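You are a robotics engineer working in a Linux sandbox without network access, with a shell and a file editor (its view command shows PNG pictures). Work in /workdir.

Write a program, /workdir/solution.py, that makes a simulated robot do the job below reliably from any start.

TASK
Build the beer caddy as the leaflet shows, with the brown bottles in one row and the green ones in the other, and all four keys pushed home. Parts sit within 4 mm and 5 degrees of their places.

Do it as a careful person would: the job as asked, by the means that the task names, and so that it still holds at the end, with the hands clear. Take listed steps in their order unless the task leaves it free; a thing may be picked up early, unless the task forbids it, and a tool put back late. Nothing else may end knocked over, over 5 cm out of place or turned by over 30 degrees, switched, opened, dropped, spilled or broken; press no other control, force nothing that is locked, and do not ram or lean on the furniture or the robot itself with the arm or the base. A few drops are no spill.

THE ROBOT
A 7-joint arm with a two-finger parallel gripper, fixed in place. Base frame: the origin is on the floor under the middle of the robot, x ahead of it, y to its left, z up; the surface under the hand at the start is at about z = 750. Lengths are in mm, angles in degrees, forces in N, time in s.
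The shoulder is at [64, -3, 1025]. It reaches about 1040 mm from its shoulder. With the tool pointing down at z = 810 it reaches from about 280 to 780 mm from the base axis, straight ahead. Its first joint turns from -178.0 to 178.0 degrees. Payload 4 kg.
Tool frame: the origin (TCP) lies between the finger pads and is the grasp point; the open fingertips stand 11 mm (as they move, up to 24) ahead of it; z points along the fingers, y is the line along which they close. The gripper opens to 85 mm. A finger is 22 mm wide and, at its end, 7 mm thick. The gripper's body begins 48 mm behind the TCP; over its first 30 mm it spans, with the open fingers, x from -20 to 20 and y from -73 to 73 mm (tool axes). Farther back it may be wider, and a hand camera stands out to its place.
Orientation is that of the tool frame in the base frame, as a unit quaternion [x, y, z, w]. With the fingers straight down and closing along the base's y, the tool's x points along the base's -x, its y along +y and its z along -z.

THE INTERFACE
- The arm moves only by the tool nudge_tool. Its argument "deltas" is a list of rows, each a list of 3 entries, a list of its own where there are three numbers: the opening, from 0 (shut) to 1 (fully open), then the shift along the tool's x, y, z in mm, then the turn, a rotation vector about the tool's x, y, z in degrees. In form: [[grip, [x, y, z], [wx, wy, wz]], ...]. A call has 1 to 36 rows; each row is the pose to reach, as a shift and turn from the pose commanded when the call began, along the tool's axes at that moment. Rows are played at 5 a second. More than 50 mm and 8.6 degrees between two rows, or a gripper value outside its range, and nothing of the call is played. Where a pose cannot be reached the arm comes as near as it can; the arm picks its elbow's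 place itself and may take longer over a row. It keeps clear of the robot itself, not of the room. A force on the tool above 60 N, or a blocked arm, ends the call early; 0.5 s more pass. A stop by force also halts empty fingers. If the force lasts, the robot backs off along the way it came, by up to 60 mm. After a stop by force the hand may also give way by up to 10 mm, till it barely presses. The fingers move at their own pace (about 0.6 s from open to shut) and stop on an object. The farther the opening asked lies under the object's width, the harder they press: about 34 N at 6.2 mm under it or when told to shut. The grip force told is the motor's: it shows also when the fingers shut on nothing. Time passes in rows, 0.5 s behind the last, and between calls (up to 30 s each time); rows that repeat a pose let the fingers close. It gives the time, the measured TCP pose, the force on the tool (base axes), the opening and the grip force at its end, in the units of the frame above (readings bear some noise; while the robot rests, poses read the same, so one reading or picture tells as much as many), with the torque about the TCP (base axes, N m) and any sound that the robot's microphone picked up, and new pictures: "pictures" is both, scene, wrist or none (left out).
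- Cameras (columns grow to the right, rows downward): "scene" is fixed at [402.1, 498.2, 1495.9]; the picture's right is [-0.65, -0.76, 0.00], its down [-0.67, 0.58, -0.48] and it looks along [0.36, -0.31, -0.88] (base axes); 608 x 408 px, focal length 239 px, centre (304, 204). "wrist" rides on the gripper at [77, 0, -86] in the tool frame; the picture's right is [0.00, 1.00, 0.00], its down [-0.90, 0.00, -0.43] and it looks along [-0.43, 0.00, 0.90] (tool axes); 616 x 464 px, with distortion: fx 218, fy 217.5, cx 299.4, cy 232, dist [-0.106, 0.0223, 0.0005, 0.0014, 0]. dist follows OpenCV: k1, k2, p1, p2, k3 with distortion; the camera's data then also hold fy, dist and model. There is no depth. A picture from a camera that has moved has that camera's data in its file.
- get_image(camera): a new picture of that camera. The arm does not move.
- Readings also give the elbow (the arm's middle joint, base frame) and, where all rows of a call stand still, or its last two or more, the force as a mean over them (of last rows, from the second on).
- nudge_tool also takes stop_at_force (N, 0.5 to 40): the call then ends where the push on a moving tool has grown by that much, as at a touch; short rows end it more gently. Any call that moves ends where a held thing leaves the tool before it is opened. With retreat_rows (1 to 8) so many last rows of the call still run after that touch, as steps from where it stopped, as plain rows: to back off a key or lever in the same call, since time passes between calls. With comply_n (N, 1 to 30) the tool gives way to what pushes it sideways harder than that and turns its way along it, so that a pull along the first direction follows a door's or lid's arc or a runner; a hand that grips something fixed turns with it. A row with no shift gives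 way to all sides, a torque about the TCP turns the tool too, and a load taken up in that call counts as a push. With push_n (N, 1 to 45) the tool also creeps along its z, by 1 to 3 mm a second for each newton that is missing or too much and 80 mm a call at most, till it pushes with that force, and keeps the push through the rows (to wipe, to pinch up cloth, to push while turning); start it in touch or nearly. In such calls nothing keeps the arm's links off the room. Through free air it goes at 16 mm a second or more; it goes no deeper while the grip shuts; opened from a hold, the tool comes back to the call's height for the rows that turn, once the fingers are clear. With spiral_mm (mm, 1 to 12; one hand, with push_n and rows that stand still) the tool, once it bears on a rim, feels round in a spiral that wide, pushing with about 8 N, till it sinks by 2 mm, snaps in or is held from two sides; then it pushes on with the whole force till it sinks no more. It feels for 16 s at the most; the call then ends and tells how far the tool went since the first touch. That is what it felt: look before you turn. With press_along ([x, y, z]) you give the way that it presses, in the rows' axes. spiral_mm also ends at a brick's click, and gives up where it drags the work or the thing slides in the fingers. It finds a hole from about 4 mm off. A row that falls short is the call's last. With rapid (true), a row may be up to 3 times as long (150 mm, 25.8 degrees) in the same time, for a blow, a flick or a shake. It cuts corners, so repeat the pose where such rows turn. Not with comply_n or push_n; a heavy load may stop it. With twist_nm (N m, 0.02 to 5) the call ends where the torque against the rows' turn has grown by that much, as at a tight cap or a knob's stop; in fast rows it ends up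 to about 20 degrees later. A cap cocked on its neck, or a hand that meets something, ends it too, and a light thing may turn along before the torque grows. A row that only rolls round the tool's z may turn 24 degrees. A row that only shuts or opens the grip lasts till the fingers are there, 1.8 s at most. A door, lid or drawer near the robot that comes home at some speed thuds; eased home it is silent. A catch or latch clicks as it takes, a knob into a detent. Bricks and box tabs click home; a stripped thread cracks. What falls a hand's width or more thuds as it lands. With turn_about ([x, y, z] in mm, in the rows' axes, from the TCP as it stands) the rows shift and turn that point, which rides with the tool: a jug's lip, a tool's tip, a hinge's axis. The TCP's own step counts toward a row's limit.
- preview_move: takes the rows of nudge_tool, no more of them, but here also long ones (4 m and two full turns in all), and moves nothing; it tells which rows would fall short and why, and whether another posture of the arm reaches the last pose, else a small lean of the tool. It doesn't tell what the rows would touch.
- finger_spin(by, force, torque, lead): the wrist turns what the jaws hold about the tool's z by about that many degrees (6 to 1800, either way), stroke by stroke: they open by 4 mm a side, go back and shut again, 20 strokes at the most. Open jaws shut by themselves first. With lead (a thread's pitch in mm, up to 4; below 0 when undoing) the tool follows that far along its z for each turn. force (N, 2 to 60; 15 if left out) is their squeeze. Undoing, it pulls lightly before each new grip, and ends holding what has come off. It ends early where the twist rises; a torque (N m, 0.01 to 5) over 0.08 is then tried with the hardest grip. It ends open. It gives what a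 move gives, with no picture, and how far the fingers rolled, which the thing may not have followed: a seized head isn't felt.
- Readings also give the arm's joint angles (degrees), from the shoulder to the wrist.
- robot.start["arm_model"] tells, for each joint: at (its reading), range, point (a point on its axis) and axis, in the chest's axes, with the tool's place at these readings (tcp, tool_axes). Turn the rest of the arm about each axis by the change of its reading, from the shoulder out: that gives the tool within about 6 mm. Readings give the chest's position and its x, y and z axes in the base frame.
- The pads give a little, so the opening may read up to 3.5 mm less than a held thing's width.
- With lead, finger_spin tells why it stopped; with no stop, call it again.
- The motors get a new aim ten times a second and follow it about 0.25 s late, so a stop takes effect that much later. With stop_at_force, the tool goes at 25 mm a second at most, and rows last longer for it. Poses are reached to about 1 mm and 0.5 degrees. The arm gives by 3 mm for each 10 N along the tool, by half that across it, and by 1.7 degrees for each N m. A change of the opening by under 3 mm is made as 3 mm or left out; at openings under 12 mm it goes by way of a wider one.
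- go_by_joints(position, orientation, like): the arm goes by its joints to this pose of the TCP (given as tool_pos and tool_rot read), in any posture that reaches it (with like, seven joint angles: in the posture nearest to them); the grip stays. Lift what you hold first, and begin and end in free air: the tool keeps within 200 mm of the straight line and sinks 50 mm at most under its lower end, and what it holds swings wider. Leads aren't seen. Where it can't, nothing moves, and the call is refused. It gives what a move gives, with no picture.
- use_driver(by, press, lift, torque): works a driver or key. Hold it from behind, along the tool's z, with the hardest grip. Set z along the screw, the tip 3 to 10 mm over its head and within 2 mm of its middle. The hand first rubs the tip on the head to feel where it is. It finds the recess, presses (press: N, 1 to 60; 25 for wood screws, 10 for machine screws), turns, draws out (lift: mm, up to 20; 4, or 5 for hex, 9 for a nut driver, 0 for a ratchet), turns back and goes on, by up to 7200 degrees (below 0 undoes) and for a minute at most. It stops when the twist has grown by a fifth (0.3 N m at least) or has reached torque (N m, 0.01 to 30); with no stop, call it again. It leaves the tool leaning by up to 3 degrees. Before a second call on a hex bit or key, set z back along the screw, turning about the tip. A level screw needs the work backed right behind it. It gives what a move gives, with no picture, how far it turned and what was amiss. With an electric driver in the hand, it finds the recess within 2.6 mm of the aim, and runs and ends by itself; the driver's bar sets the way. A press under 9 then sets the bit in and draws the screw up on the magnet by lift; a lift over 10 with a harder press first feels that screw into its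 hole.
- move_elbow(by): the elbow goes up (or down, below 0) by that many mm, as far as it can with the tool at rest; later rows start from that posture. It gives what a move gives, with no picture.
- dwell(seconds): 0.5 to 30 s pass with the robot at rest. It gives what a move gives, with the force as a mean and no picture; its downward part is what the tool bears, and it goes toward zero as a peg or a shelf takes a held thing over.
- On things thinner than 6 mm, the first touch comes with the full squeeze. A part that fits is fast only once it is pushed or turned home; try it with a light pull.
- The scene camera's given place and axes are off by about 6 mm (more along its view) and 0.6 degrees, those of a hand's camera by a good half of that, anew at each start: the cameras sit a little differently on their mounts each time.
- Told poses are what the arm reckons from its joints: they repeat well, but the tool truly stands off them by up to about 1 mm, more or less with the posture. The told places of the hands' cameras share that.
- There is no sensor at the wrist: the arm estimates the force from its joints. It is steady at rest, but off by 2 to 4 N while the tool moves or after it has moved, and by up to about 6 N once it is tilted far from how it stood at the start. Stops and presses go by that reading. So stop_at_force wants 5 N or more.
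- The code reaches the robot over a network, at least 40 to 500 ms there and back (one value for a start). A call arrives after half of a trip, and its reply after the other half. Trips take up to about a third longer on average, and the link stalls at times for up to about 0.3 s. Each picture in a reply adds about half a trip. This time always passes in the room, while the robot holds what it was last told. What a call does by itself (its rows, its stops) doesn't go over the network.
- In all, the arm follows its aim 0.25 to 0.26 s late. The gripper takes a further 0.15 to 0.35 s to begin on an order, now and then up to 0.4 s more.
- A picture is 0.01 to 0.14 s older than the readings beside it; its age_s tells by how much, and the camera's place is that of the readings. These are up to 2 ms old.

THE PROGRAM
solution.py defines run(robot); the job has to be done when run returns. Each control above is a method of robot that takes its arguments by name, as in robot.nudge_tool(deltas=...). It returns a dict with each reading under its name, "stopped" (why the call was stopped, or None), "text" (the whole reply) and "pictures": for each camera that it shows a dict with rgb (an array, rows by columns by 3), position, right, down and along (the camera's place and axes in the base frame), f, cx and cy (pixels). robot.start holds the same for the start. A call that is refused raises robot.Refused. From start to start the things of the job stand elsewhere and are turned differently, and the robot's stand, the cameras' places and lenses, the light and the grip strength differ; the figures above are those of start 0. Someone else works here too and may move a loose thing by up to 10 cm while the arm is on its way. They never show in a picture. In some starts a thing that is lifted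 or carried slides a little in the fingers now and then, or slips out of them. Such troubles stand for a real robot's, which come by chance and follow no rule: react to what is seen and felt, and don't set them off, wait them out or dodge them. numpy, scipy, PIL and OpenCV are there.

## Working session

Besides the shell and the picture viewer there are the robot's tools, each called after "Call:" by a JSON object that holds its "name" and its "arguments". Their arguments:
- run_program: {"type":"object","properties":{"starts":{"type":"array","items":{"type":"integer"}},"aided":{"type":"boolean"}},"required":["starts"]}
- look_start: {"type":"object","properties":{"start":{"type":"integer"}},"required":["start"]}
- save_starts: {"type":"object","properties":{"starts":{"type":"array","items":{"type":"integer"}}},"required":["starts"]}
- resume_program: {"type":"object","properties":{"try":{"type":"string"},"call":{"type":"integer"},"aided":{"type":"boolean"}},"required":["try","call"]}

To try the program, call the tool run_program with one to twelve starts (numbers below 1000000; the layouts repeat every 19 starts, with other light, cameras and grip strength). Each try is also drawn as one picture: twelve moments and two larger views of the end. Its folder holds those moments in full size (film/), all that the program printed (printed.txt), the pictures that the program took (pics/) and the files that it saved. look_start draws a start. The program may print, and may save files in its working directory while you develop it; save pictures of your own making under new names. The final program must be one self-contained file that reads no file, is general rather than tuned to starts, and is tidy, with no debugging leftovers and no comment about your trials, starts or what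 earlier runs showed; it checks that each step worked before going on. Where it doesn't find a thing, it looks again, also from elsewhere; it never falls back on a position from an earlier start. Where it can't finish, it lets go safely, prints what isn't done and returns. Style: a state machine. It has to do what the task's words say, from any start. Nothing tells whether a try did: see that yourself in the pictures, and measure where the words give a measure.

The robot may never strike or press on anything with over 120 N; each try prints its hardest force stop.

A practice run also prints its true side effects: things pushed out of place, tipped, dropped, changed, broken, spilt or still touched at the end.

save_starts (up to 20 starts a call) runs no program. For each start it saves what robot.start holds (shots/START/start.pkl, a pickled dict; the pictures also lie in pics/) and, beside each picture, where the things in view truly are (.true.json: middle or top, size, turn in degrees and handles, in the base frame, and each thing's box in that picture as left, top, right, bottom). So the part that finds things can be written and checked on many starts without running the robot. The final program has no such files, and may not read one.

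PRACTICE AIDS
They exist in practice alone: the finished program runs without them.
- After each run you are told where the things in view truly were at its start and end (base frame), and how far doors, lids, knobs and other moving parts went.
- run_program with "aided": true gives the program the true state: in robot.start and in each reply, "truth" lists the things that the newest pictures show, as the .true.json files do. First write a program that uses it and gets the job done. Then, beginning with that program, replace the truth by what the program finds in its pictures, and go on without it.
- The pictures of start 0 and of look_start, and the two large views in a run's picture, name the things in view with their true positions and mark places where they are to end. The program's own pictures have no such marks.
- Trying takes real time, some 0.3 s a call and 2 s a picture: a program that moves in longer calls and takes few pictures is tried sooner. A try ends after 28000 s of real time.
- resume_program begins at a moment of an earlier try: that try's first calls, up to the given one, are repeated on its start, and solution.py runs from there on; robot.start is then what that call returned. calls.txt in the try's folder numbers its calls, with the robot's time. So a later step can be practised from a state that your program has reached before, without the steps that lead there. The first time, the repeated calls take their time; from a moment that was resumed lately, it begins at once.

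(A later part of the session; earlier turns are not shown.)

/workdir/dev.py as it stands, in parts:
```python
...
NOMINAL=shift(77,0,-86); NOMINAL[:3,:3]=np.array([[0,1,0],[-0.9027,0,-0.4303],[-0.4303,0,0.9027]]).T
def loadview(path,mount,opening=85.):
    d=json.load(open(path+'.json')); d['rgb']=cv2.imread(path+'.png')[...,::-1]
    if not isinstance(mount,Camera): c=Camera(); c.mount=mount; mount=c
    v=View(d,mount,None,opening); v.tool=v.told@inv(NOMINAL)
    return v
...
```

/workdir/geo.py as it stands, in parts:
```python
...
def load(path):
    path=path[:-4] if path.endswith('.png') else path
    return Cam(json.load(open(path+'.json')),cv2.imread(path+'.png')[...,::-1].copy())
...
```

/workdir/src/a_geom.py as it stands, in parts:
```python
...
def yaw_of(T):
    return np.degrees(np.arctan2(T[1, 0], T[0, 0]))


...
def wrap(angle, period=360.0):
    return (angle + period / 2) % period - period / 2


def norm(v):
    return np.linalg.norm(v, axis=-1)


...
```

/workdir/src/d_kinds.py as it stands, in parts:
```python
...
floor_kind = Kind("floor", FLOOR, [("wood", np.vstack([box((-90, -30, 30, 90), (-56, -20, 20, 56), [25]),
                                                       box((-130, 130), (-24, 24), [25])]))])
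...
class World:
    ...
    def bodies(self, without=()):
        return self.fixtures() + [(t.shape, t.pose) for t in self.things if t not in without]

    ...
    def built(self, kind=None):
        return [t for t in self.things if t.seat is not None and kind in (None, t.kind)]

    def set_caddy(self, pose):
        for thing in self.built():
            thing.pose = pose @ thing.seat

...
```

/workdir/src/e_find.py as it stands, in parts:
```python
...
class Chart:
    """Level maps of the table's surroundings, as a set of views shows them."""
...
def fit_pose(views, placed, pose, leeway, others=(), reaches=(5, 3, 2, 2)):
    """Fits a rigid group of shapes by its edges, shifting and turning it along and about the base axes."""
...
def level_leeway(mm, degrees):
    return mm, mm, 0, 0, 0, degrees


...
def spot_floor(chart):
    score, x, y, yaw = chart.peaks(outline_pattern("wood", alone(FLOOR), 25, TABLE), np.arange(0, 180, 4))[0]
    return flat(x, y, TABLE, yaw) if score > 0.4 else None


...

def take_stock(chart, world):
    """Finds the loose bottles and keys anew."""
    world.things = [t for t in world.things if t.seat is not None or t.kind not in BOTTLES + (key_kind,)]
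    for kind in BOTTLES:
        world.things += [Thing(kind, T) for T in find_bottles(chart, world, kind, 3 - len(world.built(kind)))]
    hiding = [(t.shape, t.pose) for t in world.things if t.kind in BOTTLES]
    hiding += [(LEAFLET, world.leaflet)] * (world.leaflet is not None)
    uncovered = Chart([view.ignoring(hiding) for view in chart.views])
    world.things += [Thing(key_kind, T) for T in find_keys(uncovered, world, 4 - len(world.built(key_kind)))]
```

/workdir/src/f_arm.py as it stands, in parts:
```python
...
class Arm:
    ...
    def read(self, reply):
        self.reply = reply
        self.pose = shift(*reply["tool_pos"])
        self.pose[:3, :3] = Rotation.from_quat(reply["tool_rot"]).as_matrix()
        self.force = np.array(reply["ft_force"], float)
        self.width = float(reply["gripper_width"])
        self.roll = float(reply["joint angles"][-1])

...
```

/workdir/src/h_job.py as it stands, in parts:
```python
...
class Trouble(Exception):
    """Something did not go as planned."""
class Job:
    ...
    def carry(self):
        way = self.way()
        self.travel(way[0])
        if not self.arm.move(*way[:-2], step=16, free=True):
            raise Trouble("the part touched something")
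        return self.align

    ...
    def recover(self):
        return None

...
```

```bash
cd /workdir && cat src/h_job.py dbg.py mk.sh mkd.sh show.py
```

```text
# ---------------------------------------------------------------- the job

SURVEY = [hand_pose(point, heading) for point, heading in (
    ((430, -280, 1130), -125), ((450, 0, 1130), -90), ((430, 330, 1130), -50), ((430, 470, 1110), -75),
    ((540, 330, 1080), 205), ((600, 60, 1080), 180), ((470, 180, 1130), 105), ((470, -150, 1130), 75))]
HEADROOM = Shape([box((230, 1100), (-750, 750), (TABLE, TABLE + 280))])


class Trouble(Exception):
    """Something did not go as planned."""


class Job:
    """The state machine. Each state is a method that returns the next state, or None at the end."""

    def __init__(self, robot):
        self.arm, self.world, self.jobs = Arm(robot), World(), leaflet_jobs()
        self.done = 0
        self.transfer = self.steps = self.held = None
        self.shunned, self.troubles = [], 0

    def run(self, state):
        while state:
            try:
                state = state()
            except Trouble as trouble:
                print("Trouble:", trouble)
                state = self.recover

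    # ------------------------------------------------------------ moving and looking

    def travel(self, goal, space=None):
        arm, load, carried = self.arm, None, []
        if self.held is not None:
            carried = [self.transfer.thing]
            load = carry(self.held, carried[0].shape.surface)
        rows = route(arm.aim, arm.roll, goal, space or Space(self.world.bodies(carried)), int(round(arm.width)), load)
        if rows is None:
            raise Trouble("there is no free way")
        if not arm.play(rows, free=True):
            raise Trouble("the arm was stopped on its way")

    def guarded(self, *goals, step=8.0, force=12.0):
        if not self.arm.move(*goals, step=step, stop_at_force=force, free=True):
            raise Trouble("the hand touched something")

    def look_at(self, thing, count, distances):
        views = []
        for _ in range(count):
            goal = viewpoint(self.world, self.arm, thing, views, distances)
            if goal is not None:
                self.travel(goal)
                views.append(self.arm.view())
        return views

    def way(self):
        """The tool's poses that take the held part along its step."""
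        transfer = self.transfer
        return [T @ transfer.put @ inv(self.held) for T in transfer.step.placed(self.world.floor.pose)]

    def short_of(self, goal, along):
        return (goal[:3, 3] - self.arm.pose[:3, 3]) @ along

    def touch(self, goal, along, force=7.0, farther=3):
        """Goes to a pose and a little beyond, till something bears the tool. Returns how far beyond that was."""
        push = self.arm.give(force * along)
        for count in range(1, farther + 1):
            aim = shift(*count * push) @ goal
            if not self.arm.move(aim, step=4, stop_at_force=force + 12) or self.short_of(aim, along) > 0.45 * push @ along:
                break
        return -self.short_of(goal, along)

    # ------------------------------------------------------------ states: finding things

    def rise(self):
        arm = self.arm
        arm.move(raised(arm.aim, max(0.0, 1110 - arm.aim[2, 3])), opening=FULL_OPENING, free=True)
        return self.survey

    def survey(self):
        world, views = self.world, []
        for goal in sorted((SURVEY, SURVEY[::-1]), key=lambda poses: abs(posture(poses[0])[1] - self.arm.roll))[0]:
            self.travel(goal, Space([(HEADROOM, np.eye(4))]) if world.floor is None else None)
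            views.append(self.arm.view())
        if world.floor is None:
            balance(views)
            floor = spot_floor(Chart(views))
            floor = None if floor is None else calibrate(views, floor, (9, 6, 4, 3, 2, 2))
            if floor is None:
                raise Trouble("the caddy's floor is not to be seen")
            world.chart = Chart(views)
            world.rack, world.tray = find_rack(world.chart), find_tray(world.chart)
            if world.rack is None or world.tray is None:
                raise Trouble("the rack or the tray is not to be seen")
            world.leaflet, world.table = find_leaflet(world.chart), find_table(world.chart)
            world.floor = Thing(floor_kind, floor)
            world.floor.seat = np.eye(4)
            world.things = [world.floor, Thing(handle_kind, world.tray @ HANDLE_REST)]
            world.things += [Thing(kind, world.rack @ T) for kind, T in RACK_SLOTS]
        take_stock(Chart(views), world)
        return self.calibrate if world.site is None else self.plan

    def calibrate(self):
        world = self.world
        views = self.look_at(world.floor, 4, (230, 280, 330))
        floor = calibrate(views + world.chart.views, world.floor.pose, (3, 2, 2), world.bodies([world.floor]))
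        if floor is None:
            raise Trouble("the caddy's floor is not where it was")
        world.set_caddy(floor)
        world.site = choose_site(world, self.jobs)
        if world.site is None:
            raise Trouble("there is no room to build in")
        return self.plan

    # ------------------------------------------------------------ states: moving one part

    def plan(self):
        world, floor = self.world, self.world.floor
        if self.done == len(self.jobs):
            return self.finish
        small = [t for t in world.loose() if t.kind in BOTTLES + (key_kind,)]
        astray = self.done == 0 and norm(carry(floor.pose, FLOOR.corners)[:, None] - carry(world.site, FLOOR.corners)).min(1).max() > 8
        in_the_way = within(WORK_ZONE, world.site, small) + within(FLOOR, floor.pose, small, 4) if self.done < 4 else []
        if in_the_way:
            things = in_the_way[:1]
            self.steps = [step for spot in free_spots(world, things[0]) for step in rest_steps(things[0], spot)
                          if things[0].kind is key_kind or tilt_of(step.way[-1]) < 45]
        elif astray:
            things, self.steps = [floor], [rest_step(floor_kind, world.site)]
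        else:
            self.steps = self.jobs[self.done]
            things = world.loose(self.steps[0].kind)
        self.transfer = plan_transfer(world, things, self.steps, self.shunned)
        if self.transfer is None:
            raise Trouble("no way to take a " + self.steps[0].kind.name)
        return self.inspect

    def inspect(self):
        """Keys and lying things get a closer look from two sides."""
        world, thing = self.world, self.transfer.thing
        if thing.kind is key_kind or tilt_of(thing.pose) > 45:
            views, before = self.look_at(thing, 2, (200, 250, 310, 380)), thing.pose
            if thing.kind is key_kind:
                score, thing.pose = fit_key(views, world, carry(thing.pose, KEY_HEAD))
                found = score > 0.3
            else:
                fit = refit(views, world, thing)
                found, thing.pose = fit.found, fit.pose
            if not found:
                raise Trouble("the " + thing.kind.name + " is not where it was")
            thing.pose = min((thing.pose @ spin for spin in thing.kind.symmetries), key=lambda T: norm(unscrew(inv(before) @ T)[3:]))
            if norm(carry(thing.pose, thing.shape.corners) - carry(before, thing.shape.corners)).max() > 1.5:
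                self.transfer = plan_transfer(world, [thing], self.steps, self.shunned)
                if self.transfer is None:
                    return self.plan
        return self.pick

    def pick(self):
        arm, transfer = self.arm, self.transfer
        thing, grasp = transfer.thing, transfer.grasp
        self.travel(thing.pose @ transfer.take @ grasp.hold @ shift(z=-STANDOFF))
        fit = refit([arm.view()], self.world, thing)
        if not fit.found:
            raise Trouble("the " + thing.kind.name + " is not where it was")
        thing.pose = fit.pose
        goal = thing.pose @ transfer.take @ grasp.hold
        arm.move(goal @ shift(z=-STANDOFF), opening=grasp.opening, free=True)
        self.shunned.append((thing, grasp))
        self.guarded(goal @ shift(z=-12), goal, force=10)
        arm.grip(0)
        if abs(arm.width + 1 - grasp.width) > 3.5:
            raise Trouble("the fingers missed the " + thing.kind.name)
        self.shunned.pop()
        error = unscrew(inv(arm.pose) @ thing.pose @ transfer.take @ grasp.hold)
        self.held = screw(error * (1, 0, 1, 0, 1, 0)) @ inv(grasp.hold)
        self.guarded(raised(arm.aim, LIFT), force=25)
        return self.carry

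    def carry(self):
        way = self.way()
        self.travel(way[0])
        if not self.arm.move(*way[:-2], step=16, free=True):
            raise Trouble("the part touched something")
        return self.align

    def align(self):
        """Measures where the part sits in the fingers and where the caddy is, and lines them up."""
        arm, world, thing = self.arm, self.world, self.transfer.thing
        for _ in range(3):
            fit = fit_hold([arm.view()], world, thing, self.held, (1.5, 0.7), (7, 5, 3, 2, 2))
            self.held = fit.held
            if thing is not world.floor:
                world.set_caddy(fit.caddy)
            goal = self.way()[-3]
            if norm(unscrew(inv(arm.pose) @ goal) * (1, 1, 1, 2, 2, 2)) < 3:
                break
            self.guarded(goal, step=4)
        return self.insert

    def insert(self):
        arm, step = self.arm, self.transfer.step
        gate, end = self.way()[-2:]
        along = (end[:3, 3] - gate[:3, 3]) / norm(end[:3, 3] - gate[:3, 3])
        if step.kind is end_kind and step.seat is not None:
            self.guarded(raised(gate, 4), step=4)
            sunk = self.touch(gate, -UP)
            self.held = inv(gate) @ raised(gate @ self.held, sunk)
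            gate, end = self.way()[-2:]
        arm.move(gate, step=4, free=step.kind is not end_kind)
        for entry in step.entries:
            self.enter(end, along, entry)
        if abs(along[2]) < 0.5:
            self.slide_home(along)
        else:
            self.guarded(shift(*-3 * along) @ end, step=5)
            if step.kind is short_kind and step.seat is not None:
                arm.move(end)
            else:
                beyond = self.touch(end, along)
                self.held = inv(end) @ shift(*-beyond * along) @ end @ self.held
                arm.move(shift(*beyond * along) @ end)
        return self.release

    def enter(self, end, along, entry):
        """Takes the part past a rim, feeling round in wider circles while it catches."""
        arm = self.arm
        u = np.cross(along, (0.6, 0.8, 0.0) if abs(along[2]) > 0.5 else UP)
        u, v = u / norm(u), np.cross(along, u / norm(u))
        depths = np.arange(entry + 2.0, max(entry - 6.1, 0.9), -1.0)
        for radius in (0.0, 1.2, 2.2, 3.2):
            if not arm.move(shift(*-(entry + 3) * along) @ end, step=5, stop_at_force=14):
                raise Trouble("the part is stuck")
            rows = [shift(*-depth * along + radius * (np.cos(1.4 * i) * u + np.sin(1.4 * i) * v)) @ end
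                    for i, depth in enumerate(depths)]
            inside = shift(*-depths[-1] * along) @ end
            if arm.play(rows + [inside], stop_at_force=14) and self.short_of(inside, along) < 1.8:
                return
            arm.move(shift(*-(entry + 4) * along) @ end, step=4, free=True)
        raise Trouble("the part does not go in")

    def slide_home(self, along):
        """Pushes the part on till it is seen to be in place; the caddy may be pushed along."""
        arm, world, thing = self.arm, self.world, self.transfer.thing
        for _ in range(4):
            over = 2.5 if thing.kind is end_kind else 0.0
            arm.move(shift(*over * along) @ self.way()[-1], step=5, stop_at_force=16)
            fit = fit_hold([arm.view()], world, thing, self.held, (0.7, 0.4), (7, 5, 3, 2, 2))
            world.set_caddy(fit.caddy)
            if abs(self.short_of(self.way()[-1], along)) < 1.0:
                return

    def release(self):
        arm, transfer = self.arm, self.transfer
        thing, step = transfer.thing, transfer.step
        arm.grip(max(transfer.grasp.opening, 16))
        if step.seat is None:
            thing.pose = arm.pose @ self.held
        else:
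            thing.seat = step.seat
            self.world.set_caddy(self.world.floor.pose)
        self.held = None
        self.guarded(arm.aim @ shift(z=-STANDOFF), force=15)
        return self.plan if step.seat is None else self.verify

    def verify(self):
        world, thing = self.world, self.transfer.thing
        fit = fit_seat([self.arm.view()], world, thing)
        world.set_caddy(fit.caddy)
        self.done += 1
        return self.plan

    def recover(self):
        return None

    def finish(self):
        self.travel(SURVEY[1])
        return None


def run(robot):
    job = Job(robot)
    job.run(job.rise)


# ================= dev only
import pickle as _pk, time as _time, os as _os, traceback as _tb, io as _io
np.set_printoptions(precision=1, suppress=True, linewidth=200)
RESUME = None
STOP = None
_G = globals()
_LOG = []
def _registry():
    reg = {}
    for n, v in list(_G.items()):
        if isinstance(v, (Shape, Kind)) or (isinstance(v, type) and v.__module__ == Job.__module__): reg[n] = v
        if isinstance(v, Kind):
            for i, g in enumerate(v.grasps): reg['%s#%d' % (n, i)] = g
    return reg
_REG = _registry(); _IDS = {id(v): n for n, v in _REG.items()}
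class _P(_pk.Pickler):
    def persistent_id(self, o):
        if isinstance(o, _Robot): return 'robot'
        if isinstance(o, View): return 'none'
        return _IDS.get(id(o))
class _U(_pk.Unpickler):
    def persistent_load(self, n): return _R[0] if n == 'robot' else None if n == 'none' else _REG[n]
_R = [None]
class _Robot:
    def __init__(s, r, n=0): s.r, s.n, s.start, s.Refused, s.truth, s.t = r, n, r.start, r.Refused, None, 0
    def __getattr__(s, name):
        f = getattr(s.r, name)
        def call(**k):
            out = f(**k); s.n += 1; s.t = out.get('time', s.t)
            if 'truth' in out and name == 'get_image': s.truth = out['truth']
            if name == 'nudge_tool':
                extra = {a: b for a, b in out.items() if a not in ('stopped', 'text', 'time', 'tool_pos', 'tool_rot', 'ft_force', 'ft_torque', 'gripper_width', 'finger_force', 'joint angles', 'elbow', 'chest position', 'chest axes', 'pictures', 'truth')}
                _F.write('   #%d rows %d sf %s p %s F %s w %.1f q %s %s %s\n' % (s.n, len(k['deltas']), k.get('stop_at_force'), np.array(out['tool_pos']), np.array(out['ft_force']), out['gripper_width'], np.round(out['joint angles']).astype(int), out['stopped'] or '', extra or ''))
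                if out['stopped'] or extra: _say('   #%d STOP' % s.n, out['stopped'], extra, np.array(out['ft_force']))
            return out
        return call
_F = open('detail.txt', 'w', buffering=1)
def _say(*a):
    _F.write(' '.join(map(str, a)) + '\n')
def _truth(kind, pose):
    tr = _R[0].truth
    if not tr: return ''
    tr = tr['things'] if isinstance(tr, dict) else tr
    c = carry(pose, kind.shape.centre); word = {'brown bottle': 'amber', 'green bottle': 'bottle'}.get(kind.name, kind.name)
    m = [t for t in tr if word in t['name'] and 'centre' in t]
    if not m: return 'T?'
    t = min(m, key=lambda t: norm(t['centre'] - c))
    return 'T-est %s yaw %.1f tilt %s/%.1f' % ((t['centre'] - c) @ pose[:3, :3], wrap(t['yaw'] - yaw_of(pose), 90), t['tilt'], tilt_of(pose))
_view0 = Arm.view
def _view(self):
    v = _view0(self); v.n = _R[0].n; return v
Arm.view = _view
def _rec(name, views, things):
    _LOG.append(dict(name=name, views=[(v.n, v.tool, v.opening) for v in views], mount=views[0].camera.mount, gains=views[0].camera.gains, things=[(_IDS[id(s)], T) for s, T in things]))
    return '[%d] %s pic %s' % (len(_LOG) - 1, name, [v.n for v in views])
def _wrap(name, report):
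    f = _G[name]
    def g(*a, **k):
        t = _time.process_time(); r = f(*a, **k)
        try: _say('  ', report(r, *a, **k), '(%.1fs)' % (_time.process_time() - t))
        except Exception: _say(_tb.format_exc())
        return r
    _G[name] = g
_wrap('refit', lambda f, views, w, th: '%s %s d %s sh %.2f n %d %s' % (_rec('refit', views, [(th.shape, f.pose)] + w.bodies([th])), th.kind.name, f.values, f.share, f.count, _truth(th.kind, f.pose)))
_wrap('fit_hold', lambda f, views, w, th, held, *a: '%s d %s sd %s sh %.2f n %d %s | caddy %s' % (_rec('hold', views, [(th.shape, views[-1].tool @ f.held)] + [(t.shape, f.caddy @ t.seat) for t in w.built() if t is not th]), f.values, f.spread[[0, 2, 4]], f.share, f.count, _truth(th.kind, views[-1].tool @ f.held), _truth(floor_kind, f.caddy)))
_wrap('fit_seat', lambda f, views, w, th: '%s d %s sd %s sh %.2f n %d %s' % (_rec('seat', views, [(t.shape, f.caddy @ t.seat) for t in w.built()]), f.values, f.spread[:6], f.share, f.count, _truth(th.kind, f.caddy @ th.seat)))
_wrap('fit_key', lambda r, views, w, head: '%s score %.2f at %s z %s %s' % (_rec('key', views, [(KEY, r[1])]), r[0], carry(r[1], KEY.centre), np.round(r[1][2, :3] * 100), _truth(key_kind, r[1])))
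_wrap('calibrate', lambda r, views, *a: 'mount %s %s' % (np.round(unscrew(views[0].camera.mount), 2).tolist(), None if r is None else (r[:2, 3], round(yaw_of(r), 2), _truth(floor_kind, r))))
_wrap('choose_site', lambda r, *a: 'site %s' % (None if r is None else (r[:2, 3], round(yaw_of(r))),))
_wrap('plan_transfer', lambda r, *a: 'plan %s' % (None if r is None else '%s: %s at %s tilt %d g%d -> %s' % (r.step.title, r.thing.kind.name, r.thing.middle, tilt_of(r.thing.pose), r.thing.kind.grasps.index(r.grasp), r.step.way[-1][:3, 3])))
_wrap('take_stock', lambda r, ch, w: '%s %s' % (_rec('stock', ch.views, w.bodies()), ['%s %d,%d t%d' % (t.kind.name[:5], *t.middle[:2], tilt_of(t.pose)) for t in w.loose()]))
_touch0 = Job.touch
def _touch(self, *a, **k):
    r = _touch0(self, *a, **k); _say('   touch beyond %.1f' % r); return r
Job.touch = _touch
def _save(job, name):
    _os.makedirs('st', exist_ok=True); ch = job.world.chart
    if ch is not None: keep = ch.maps, ch.grid; ch.maps, ch.grid = {}, None
    reply = job.arm.reply; job.arm.reply = None
    with open('st/%d_%s.pkl' % (_R[0].n, name), 'wb') as f: _P(f).dump((job, name, _R[0].n))
    job.arm.reply = reply
    if ch is not None: ch.maps, ch.grid = keep
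def _state(name):
    f = getattr(Job, name)
    def g(self):
        _say('%s  call %d t %.0f real %.0f job %d' % (name.upper(), _R[0].n, _R[0].t, _time.time() - _T0, self.done))
        if name in ('plan', 'carry', 'align', 'insert', 'recover', 'pick', 'finish', 'check'): _save(self, name)
        if STOP is not None and name == 'plan' and self.done >= STOP: return None
        try: return f(self)
        except Trouble as e: _say('TROUBLE', e); raise
    g.__name__ = name; setattr(Job, name, g)
for _n in 'rise survey calibrate plan inspect pick carry align insert release verify press recover check finish put_down give_up'.split():
    if hasattr(Job, _n): _state(_n)
def run(robot):
    global _T0
    _T0 = _time.time(); _R[0] = _Robot(robot)
    try:
        if RESUME:
            job, name, _R[0].n = _U(_io.BytesIO(__import__('base64').b64decode(RESUME))).load(); job.arm.read(robot.start)
            if job.world.chart is not None: job.world.chart.views = []
            fresh = Job.__new__(Job); a0 = Arm.__init__; Arm.__init__ = lambda s, r: None; fresh.__init__(None); Arm.__init__ = a0
            for k, v in fresh.__dict__.items(): job.__dict__.setdefault(k, v)
            if name == 'plan': job.jobs = fresh.jobs
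            job.run(getattr(job, name))
        else:
            job = Job(_R[0]); job.run(job.rise)
        print('END job', job.done, 'calls', _R[0].n, 't %.0f real %.0f' % (_R[0].t, _time.time() - _T0))
    except Exception:
        print(_tb.format_exc()[-900:])
    finally:
        _pk.dump(_LOG, open('log.pkl', 'wb'))
#!/bin/bash
# mk.sh [extra files] -> solution.py
cd /workdir; cat src/*.py "$@" > solution.py; python3 -m pyflakes solution.py 2>/dev/null; python3 -c "import ast;ast.parse(open('solution.py').read())"; wc -l solution.py
#!/bin/bash
# mkd.sh [STOP job] [resume pickle] -> dev solution.py
cd /workdir; ./mk.sh dbg.py
[ -n "$1" ] && echo "STOP = $1" >> solution.py
[ -n "$2" ] && echo "RESUME = '$(base64 -w0 $2)'" >> solution.py
true
exec(open('/workdir/dev.py').read())
# show.py RUN idx[:view] ... [s=scale] [c=cols] [raw] [full]
run=glob.glob('/workdir/runs/%s_*'%sys.argv[1])[0]; L=pickle.load(open(run+'/log.pkl','rb')); opt=dict(a.split('=') for a in sys.argv[2:] if '=' in a); ims=[]
def logview(r,j,run=run):
    n,tool,op=r['views'][j]; cam=Camera(); cam.mount,cam.gains=r['mount'],r['gains']
    v=loadview(glob.glob(run+'/pics/%03d_wrist.png'%n)[0][:-4],cam,op); v.tool=tool; return v
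if __name__=='__main__':
  for a in [a for a in sys.argv[2:] if a[0].isdigit()]:
    r=L[int(a.split(':')[0])]; th=[(globals()[n],T) for n,T in r['things'] if n not in('PEDESTAL','LEAFLET')]
    for j in ([int(a.split(':')[1])] if ':' in a else range(len(r['views']))):
        v=logview(r,j); crop=(0,0,616,464)
        if 'full' not in sys.argv:
            P=v.pixels(carry(th[0][1],th[0][0].corners)); pad=int(opt.get('pad',25)); lo=np.clip(P.min(0)-pad,0,(600,450)); hi=np.clip(P.max(0)+pad,16,(616,464)); crop=(*lo,*hi)
        if 'crop' in opt: crop=eval(opt['crop'])
        if 'raw' in sys.argv or 'both' in sys.argv: ims.append(overlay(v,[],s=int(opt.get('s',2)),crop=crop))
        if 'raw' not in sys.argv: ims.append(overlay(v,th,s=int(opt.get('s',2)),crop=crop))
  tile(ims,int(opt.get('c',3)))
```

View /workdir/start0/pics/000_scene.png

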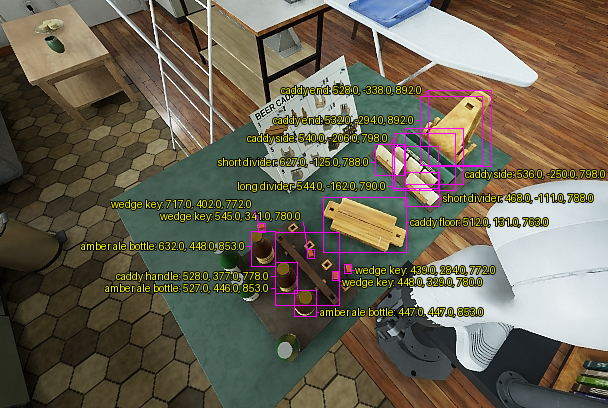

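```bash
cd /workdir && ls runs/009_start5 runs/009_start5/pics | head -60; cat dev.py; cat runs/009_start5/calls.txt | tail -12
```

```text
runs/009_start5:
calls.txt
detail.txt
film
film.png
log.pkl
pics
printed.txt
solution.py
st

runs/009_start5/pics:
000_scene.json
000_scene.png
000_wrist.json
000_wrist.png
001_wrist.json
001_wrist.png
005_wrist.json
005_wrist.png
007_wrist.json
007_wrist.png
010_wrist.json
010_wrist.png
012_wrist.json
012_wrist.png
015_wrist.json
015_wrist.png
017_wrist.json
017_wrist.png
020_wrist.json
020_wrist.png
022_wrist.json
022_wrist.png
025_wrist.json
025_wrist.png
028_wrist.json
028_wrist.png
030_wrist.json
030_wrist.png
033_wrist.json
033_wrist.png
036_wrist.json
036_wrist.png
import glob,json,pickle,os,sys
exec(''.join(open(f).read() for f in sorted(glob.glob('/workdir/src/*.py'))))
NOMINAL=shift(77,0,-86); NOMINAL[:3,:3]=np.array([[0,1,0],[-0.9027,0,-0.4303],[-0.4303,0,0.9027]]).T
def loadview(path,mount,opening=85.):
    d=json.load(open(path+'.json')); d['rgb']=cv2.imread(path+'.png')[...,::-1]
    if not isinstance(mount,Camera): c=Camera(); c.mount=mount; mount=c
    v=View(d,mount,None,opening); v.tool=v.told@inv(NOMINAL)
    return v
def overlay(v,things,s=3,crop=None,others=(),pad=25):
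    im=cv2.resize(v.rgb[...,::-1].astype('u1'),None,fx=s,fy=s,interpolation=cv2.INTER_CUBIC); al=[]
    for sh,T in things:
        P=carry(T,sh.edges(carry(inv(T),v.eye))[0]); ok=v.sees(P,list(things)+list(others))
        for u in v.pixels(P[ok]):
            c=((u+.5)*s-.5); al.append(c); cv2.circle(im,(int(c[0]*16),int(c[1]*16)),12,(255,0,255),-1,cv2.LINE_AA,4)
    if crop is None and al:
        al=np.array(al); l,t=np.maximum(al.min(0)-pad*s,0).astype(int); r,b=(al.max(0)+pad*s).astype(int); return im[t:b,l:r]
    if crop is None: return im
    l,t,r,b=[int(c*s) for c in crop]; return im[t:b,l:r]
def tile(ims,cols,out='v/a.png'):
    rows=[]
    for j in range(0,len(ims),cols):
        H=max(i.shape[0] for i in ims[j:j+cols]); rows.append(np.hstack([cv2.copyMakeBorder(i,0,H-i.shape[0],0,4,0) for i in ims[j:j+cols]]))
    W=max(r.shape[1] for r in rows); cv2.imwrite(out,np.vstack([cv2.copyMakeBorder(r,0,4,0,W-r.shape[1],0) for r in rows]))
def rectv(v,T,xr,yr,s=4,grid=10,lab=20,axes=(0,1),gamma=1):
    xs=np.arange(xr[0],xr[1],1/s); ys=np.arange(yr[1],yr[0],-1/s); X,Y=np.meshgrid(xs,ys)
    P=T[:3,3]+X[...,None]*T[:3,axes[0]]+Y[...,None]*T[:3,axes[1]]; u=v.pixels(P).astype('f4')
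    im=cv2.remap(v.rgb[...,::-1].astype('u1'),u[...,0],u[...,1],cv2.INTER_CUBIC); im=(255*(im/255.)**gamma).astype('u1')
    if grid:
        ov=im.copy()
        for g in range(int(np.ceil(xr[0]/grid))*grid,int(xr[1])+1,grid): a=int(round((g-xr[0])*s)); cv2.line(ov,(a,0),(a,len(ys)),(255,255,0),1)
        for g in range(int(np.ceil(yr[0]/grid))*grid,int(yr[1])+1,grid): a=int(round((yr[1]-g)*s)); cv2.line(ov,(0,a),(len(xs),a),(255,255,0),1)
        im=cv2.addWeighted(im,.7,ov,.3,0)
        for g in range(int(np.ceil(xr[0]/lab))*lab,int(xr[1])+1,lab): cv2.putText(im,str(g),(int((g-xr[0])*s)+1,12),0,.42,(255,0,255),1)
        for g in range(int(np.ceil(yr[0]/lab))*lab,int(yr[1])+1,lab): cv2.putText(im,str(g),(1,int((yr[1]-g)*s)-1),0,.42,(255,0,255),1)
    return im
def edge_report(views,shape,T,others=(),reach=2.5,minn=6):
    """per straight edge: least-squares 3D offset of the picture edges"""
    groups={}
    for v in views:
        pts,ways=shape.edges(carry(inv(T),v.eye)); P=carry(T,pts); ok=v.sees(P,[(shape,T)]+list(others))
        if not ok.any(): continue
        tgt,ac,con=find_edges(v,P[ok],ways[ok]@T[:3,:3].T,reach)
        at=v.pixels(P[ok]); r=np.sum((tgt-at)*ac,1)
        J=np.array([np.sum((v.pixels(P[ok]+.1*T[:3,k])-at)*ac,1)/.1 for k in range(3)]).T
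        for p,w,ri,j,c in zip(pts[ok],ways[ok],r,J,con):
            if c<8: continue
            w=w*np.sign(w[np.argmax(np.abs(w))]); key=tuple(np.round(np.r_[w,p-w*(p@w)],1)+0.); groups.setdefault(key,[]).append(np.r_[j,ri])
    for k,g in sorted(groups.items()):
        g=np.array(g)
        if len(g)<minn: continue
        w=np.ones(len(g))
        for _ in range(6):
            A=(g[:,:3].T*w)@g[:,:3]+np.eye(3)*.05; d=np.linalg.solve(A,g[:,:3].T@(w*g[:,3])); e=g[:,3]-g[:,:3]@d; w=1/(1+(e/.4)**2)
        sd=np.sqrt(np.diag(np.linalg.inv(A)))*.4
        print('dir',*[float(x) for x in k[:3]],'at',*[float(x) for x in k[3:]],'n',len(g),'off',' '.join('%5.2f'%x if s<.5 else '    -' for x,s in zip(d,sd)),'med %.2f'%np.median(np.abs(e)))
np.set_printoptions(precision=2,suppress=True,linewidth=160)
def survey_paths(k): return [f[:-4] for f in sorted(glob.glob(f'/workdir/sv/{k}/*_wrist.png'))][1:]
def truth(k):
    out={}
    for f in glob.glob(f'/workdir/shots/{k}/pics/*.true.json'):
        for t in json.load(open(f))['things']:
            if not any(np.allclose(t['centre'],u['centre']) for u in out.get(t['name'],[])): out.setdefault(t['name'],[]).append(t)
    return out
def cal_views(k):
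    c=pickle.load(open('/workdir/cal.pkl','rb'))[k]
    cam=Camera(); cam.mount=c['mount']; vs=[loadview(p,cam) for p in survey_paths(k)]; balance(vs)
    return c,vs
def gridded(im,xr,yr,s,grid=20):
    ov=im.copy(); H,W=im.shape[:2]
    for g in range(int(np.ceil(xr[0]/grid))*grid,int(xr[1])+1,grid): a=int(round((g-xr[0])*s)); cv2.line(ov,(a,0),(a,H),(255,255,0),1)
    for g in range(int(np.ceil(yr[0]/grid))*grid,int(yr[1])+1,grid): a=int(round((yr[1]-g)*s)); cv2.line(ov,(0,a),(W,a),(255,255,0),1)
    im=cv2.addWeighted(im,.8,ov,.2,0)
    for g in range(int(np.ceil(xr[0]/grid/2))*grid*2,int(xr[1])+1,grid*2): cv2.putText(im,str(g),(int((g-xr[0])*s)+1,12),0,.42,(255,0,255),1)
    for g in range(int(np.ceil(yr[0]/grid/2))*grid*2,int(yr[1])+1,grid*2): cv2.putText(im,str(g),(1,int((yr[1]-g)*s)-1),0,.42,(255,0,255),1)
    return im
def load_world(k):
    o=pickle.load(open('/workdir/worlds.pkl','rb'))[k]; w=World(); w.rack,w.tray,w.leaflet=o['rack'],o['tray'],o['leaflet']
    w.floor=Thing(floor_kind,o['F']); w.floor.seat=np.eye(4)
    w.things=[w.floor,Thing(handle_kind,w.tray@HANDLE_REST)]+[Thing(kd,w.rack@T) for kd,T in RACK_SLOTS]+[Thing(kd,T) for kd,n in ((brown_kind,'B'),(green_kind,'G'),(key_kind,'K')) for T in o[n]]
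    w.chart=Chart(cal_views(k)[1]); w.table=find_table(w.chart); return w
17 26.4 s nudge_tool
18 26.6 s get_image
19 52.0 s nudge_tool
20 52.1 s get_image
21 59.8 s nudge_tool
22 60.0 s get_image
23 64.4 s nudge_tool
24 64.6 s get_image
25 69.9 s nudge_tool
26 70.0 s get_image
27 87.5 s nudge_tool
28 87.7 s get_image
```

```bash
cd /workdir && python3 show.py 009 5 full s=2 c=1 && ls v
```

```text
a.png
b.png
c.png
fail0.pkl
fail1.pkl
fail2.pkl
fail3.pkl
fail4.pkl
l002.png
l003.png
l004.png
l006.png
l007.png
l008.png
l010.png
m0.png
m1.png
m2.png
o1.txt
o2.txt
```

```bash
cd /workdir && df -h . | tail -1; du -sh runs; python3 - <<'E'
import re
s=open('show.py').read()
s=s.replace("""    v=loadview(glob.glob(run+'/pics/%03d_wrist.png'%n)[0][:-4],cam,op); v.tool=tool; return v""",
"""    if run not in _PICS: _PICS[run]=[(f[:-5],np.array(json.load(open(f))['position'])) for f in sorted(glob.glob(run+'/pics/*_wrist.json'))]
    eye=carry(tool,NOMINAL[:3,3]); f=min(_PICS[run],key=lambda p:norm(p[1]-(r['told'][j] if 'told' in r else eye)))[0]
    v=loadview(f,cam,op); v.tool=tool; v.file=f; return v""").replace("def logview","_PICS={}\ndef logview")
open('show.py','w').write(s)
s=open('dbg.py').read()
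s=s.replace("mount=views[0].camera.mount,","told=[v.told[:3,3] for v in views], mount=views[0].camera.mount,")
s=s.replace("""if a not in ('stopped',""","""if not a.startswith('joints allow') and a not in ('stopped',""")
open('dbg.py','w').write(s)
E
python3 show.py 009 5 full s=2 c=1
```

```text
/dev/vda        252G  1.8G   80G   3% /
265M	runs
```

View /workdir/v/a.png

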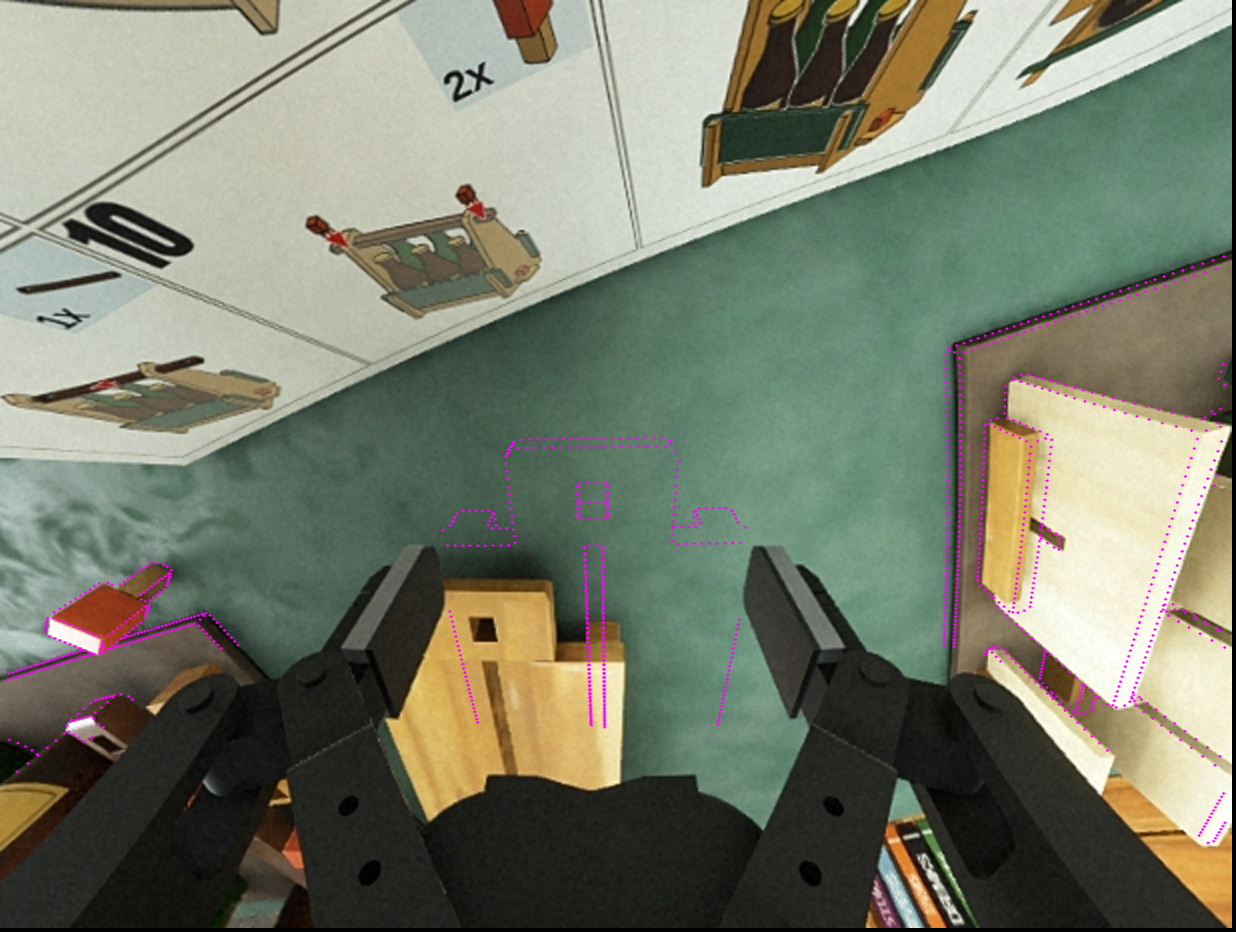

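```bash
cd /workdir && python3 - <<'E'
s=open('src/h_job.py').read()
s=s.replace('''        take_stock(Chart(views), world)
        return self.calibrate if world.site is None else self.plan
''','''        chart = Chart(views)
        if not locate_caddy(chart, world):
            raise Trouble("the caddy is not to be seen")
        take_stock(chart, world)
        return self.calibrate if world.site is None else self.plan
''')
s=s.replace('''    def recover(self):
        return None
''','''    def recover(self):
        self.troubles += 1
        if self.troubles > 1 or self.held is not None:
            return None
        return self.survey
''')
open('src/h_job.py','w').write(s)
s=open('src/e_find.py').read()
s=s.replace('''def take_stock(''','''def locate_caddy(chart, world):
    """Finds what is built so far, where it was or elsewhere."""
    placed, others = [(t.shape, t.seat) for t in world.built()], world.bodies(world.things)
    starts = [world.floor.pose, spot_floor(chart)]
    fits = [fit_pose(chart.views, placed, T, level_leeway(4, 3), others, (6, 4, 3, 2)) for T in starts if T is not None]
    best = max(fits, key=lambda fit: fit.share)
    if best.share > 0.3:
        world.set_caddy(min((best.pose @ spin for spin in floor_kind.symmetries),
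                            key=lambda T: abs(wrap(yaw_of(T) - yaw_of(world.floor.pose)))))
    return best.share > 0.3


def take_stock(''')
open('src/e_find.py','w').write(s)
E
./mkd.sh 2 runs/009_start5/st/28_recover.pkl; ls runs/009_start5/st
```

```text
1927 solution.py
26_pick.pkl
26_plan.pkl
28_recover.pkl
```

Call:
{"name": "resume_program", "arguments": {"try": "009_start5", "call": 28, "aided": true}}

```text
start 5: the program ran to its end; ended at 239 s after 81 calls; force stops 0; side effects: none; picture: runs/010_start5/film.png
truly, at the start (base frame, mm): caddy floor middle [541.0, -53.0, 763.0], turned -20.0 degrees; caddy end middle [498.0, -483.0, 892.0], turned -89.0 degrees; caddy side middle [497.0, -395.0, 798.0], turned 1.0 degrees; short divider middle [415.0, -264.0, 788.0], turned -89.0 degrees; caddy end middle [498.0, -439.0, 892.0], turned -89.0 degrees; caddy side middle [496.0, -351.0, 798.0], turned 1.0 degrees; short divider middle [575.0, -262.0, 788.0], turned -89.0 degrees; long divider middle [496.0, -307.0, 790.0], turned 1.0 degrees; caddy handle middle [480.0, 221.0, 778.0], turned 0.0 degrees; wedge key middle [556.0, 184.0, 780.0], turned 160.0 degrees; wedge key middle [481.0, 164.0, 780.0], turned 73.0 degrees; wedge key middle [281.0, 210.0, 761.0], turned 100.0 degrees; wedge key middle [669.0, 144.0, 772.0], turned 124.0 degrees; amber ale bottle middle [324.0, 297.0, 853.0], turned 171.0 degrees; amber ale bottle middle [455.0, 300.0, 853.0], turned 56.0 degrees; amber ale bottle middle [566.0, 286.0, 853.0], turned 95.0 degrees
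truly, at the end (base frame, mm): caddy floor middle [468.0, -53.0, 763.0], turned -90.0 degrees; caddy end middle [468.0, -155.0, 884.0], turned -90.0 degrees; caddy side middle [497.0, -395.0, 798.0], turned 1.0 degrees; short divider middle [415.0, -264.0, 788.0], turned -89.0 degrees; caddy end middle [468.0, 49.0, 884.0], turned -90.0 degrees; caddy side middle [496.0, -351.0, 798.0], turned 1.0 degrees; short divider middle [575.0, -262.0, 788.0], turned -89.0 degrees; long divider middle [496.0, -307.0, 790.0], turned 1.0 degrees; caddy handle middle [480.0, 221.0, 778.0], turned 0.0 degrees; wedge key middle [556.0, 184.0, 780.0], turned 160.0 degrees; wedge key middle [481.0, 164.0, 780.0], turned 73.0 degrees; wedge key middle [281.0, 210.0, 761.0], turned 100.0 degrees; wedge key middle [669.0, 144.0, 772.0], turned 124.0 degrees; amber ale bottle middle [324.0, 297.0, 853.0], turned 171.0 degrees; amber ale bottle middle [455.0, 300.0, 853.0], turned 56.0 degrees; amber ale bottle middle [566.0, 286.0, 853.0], turned 95.0 degrees
END job 2 calls 109 t 238 real 160
```

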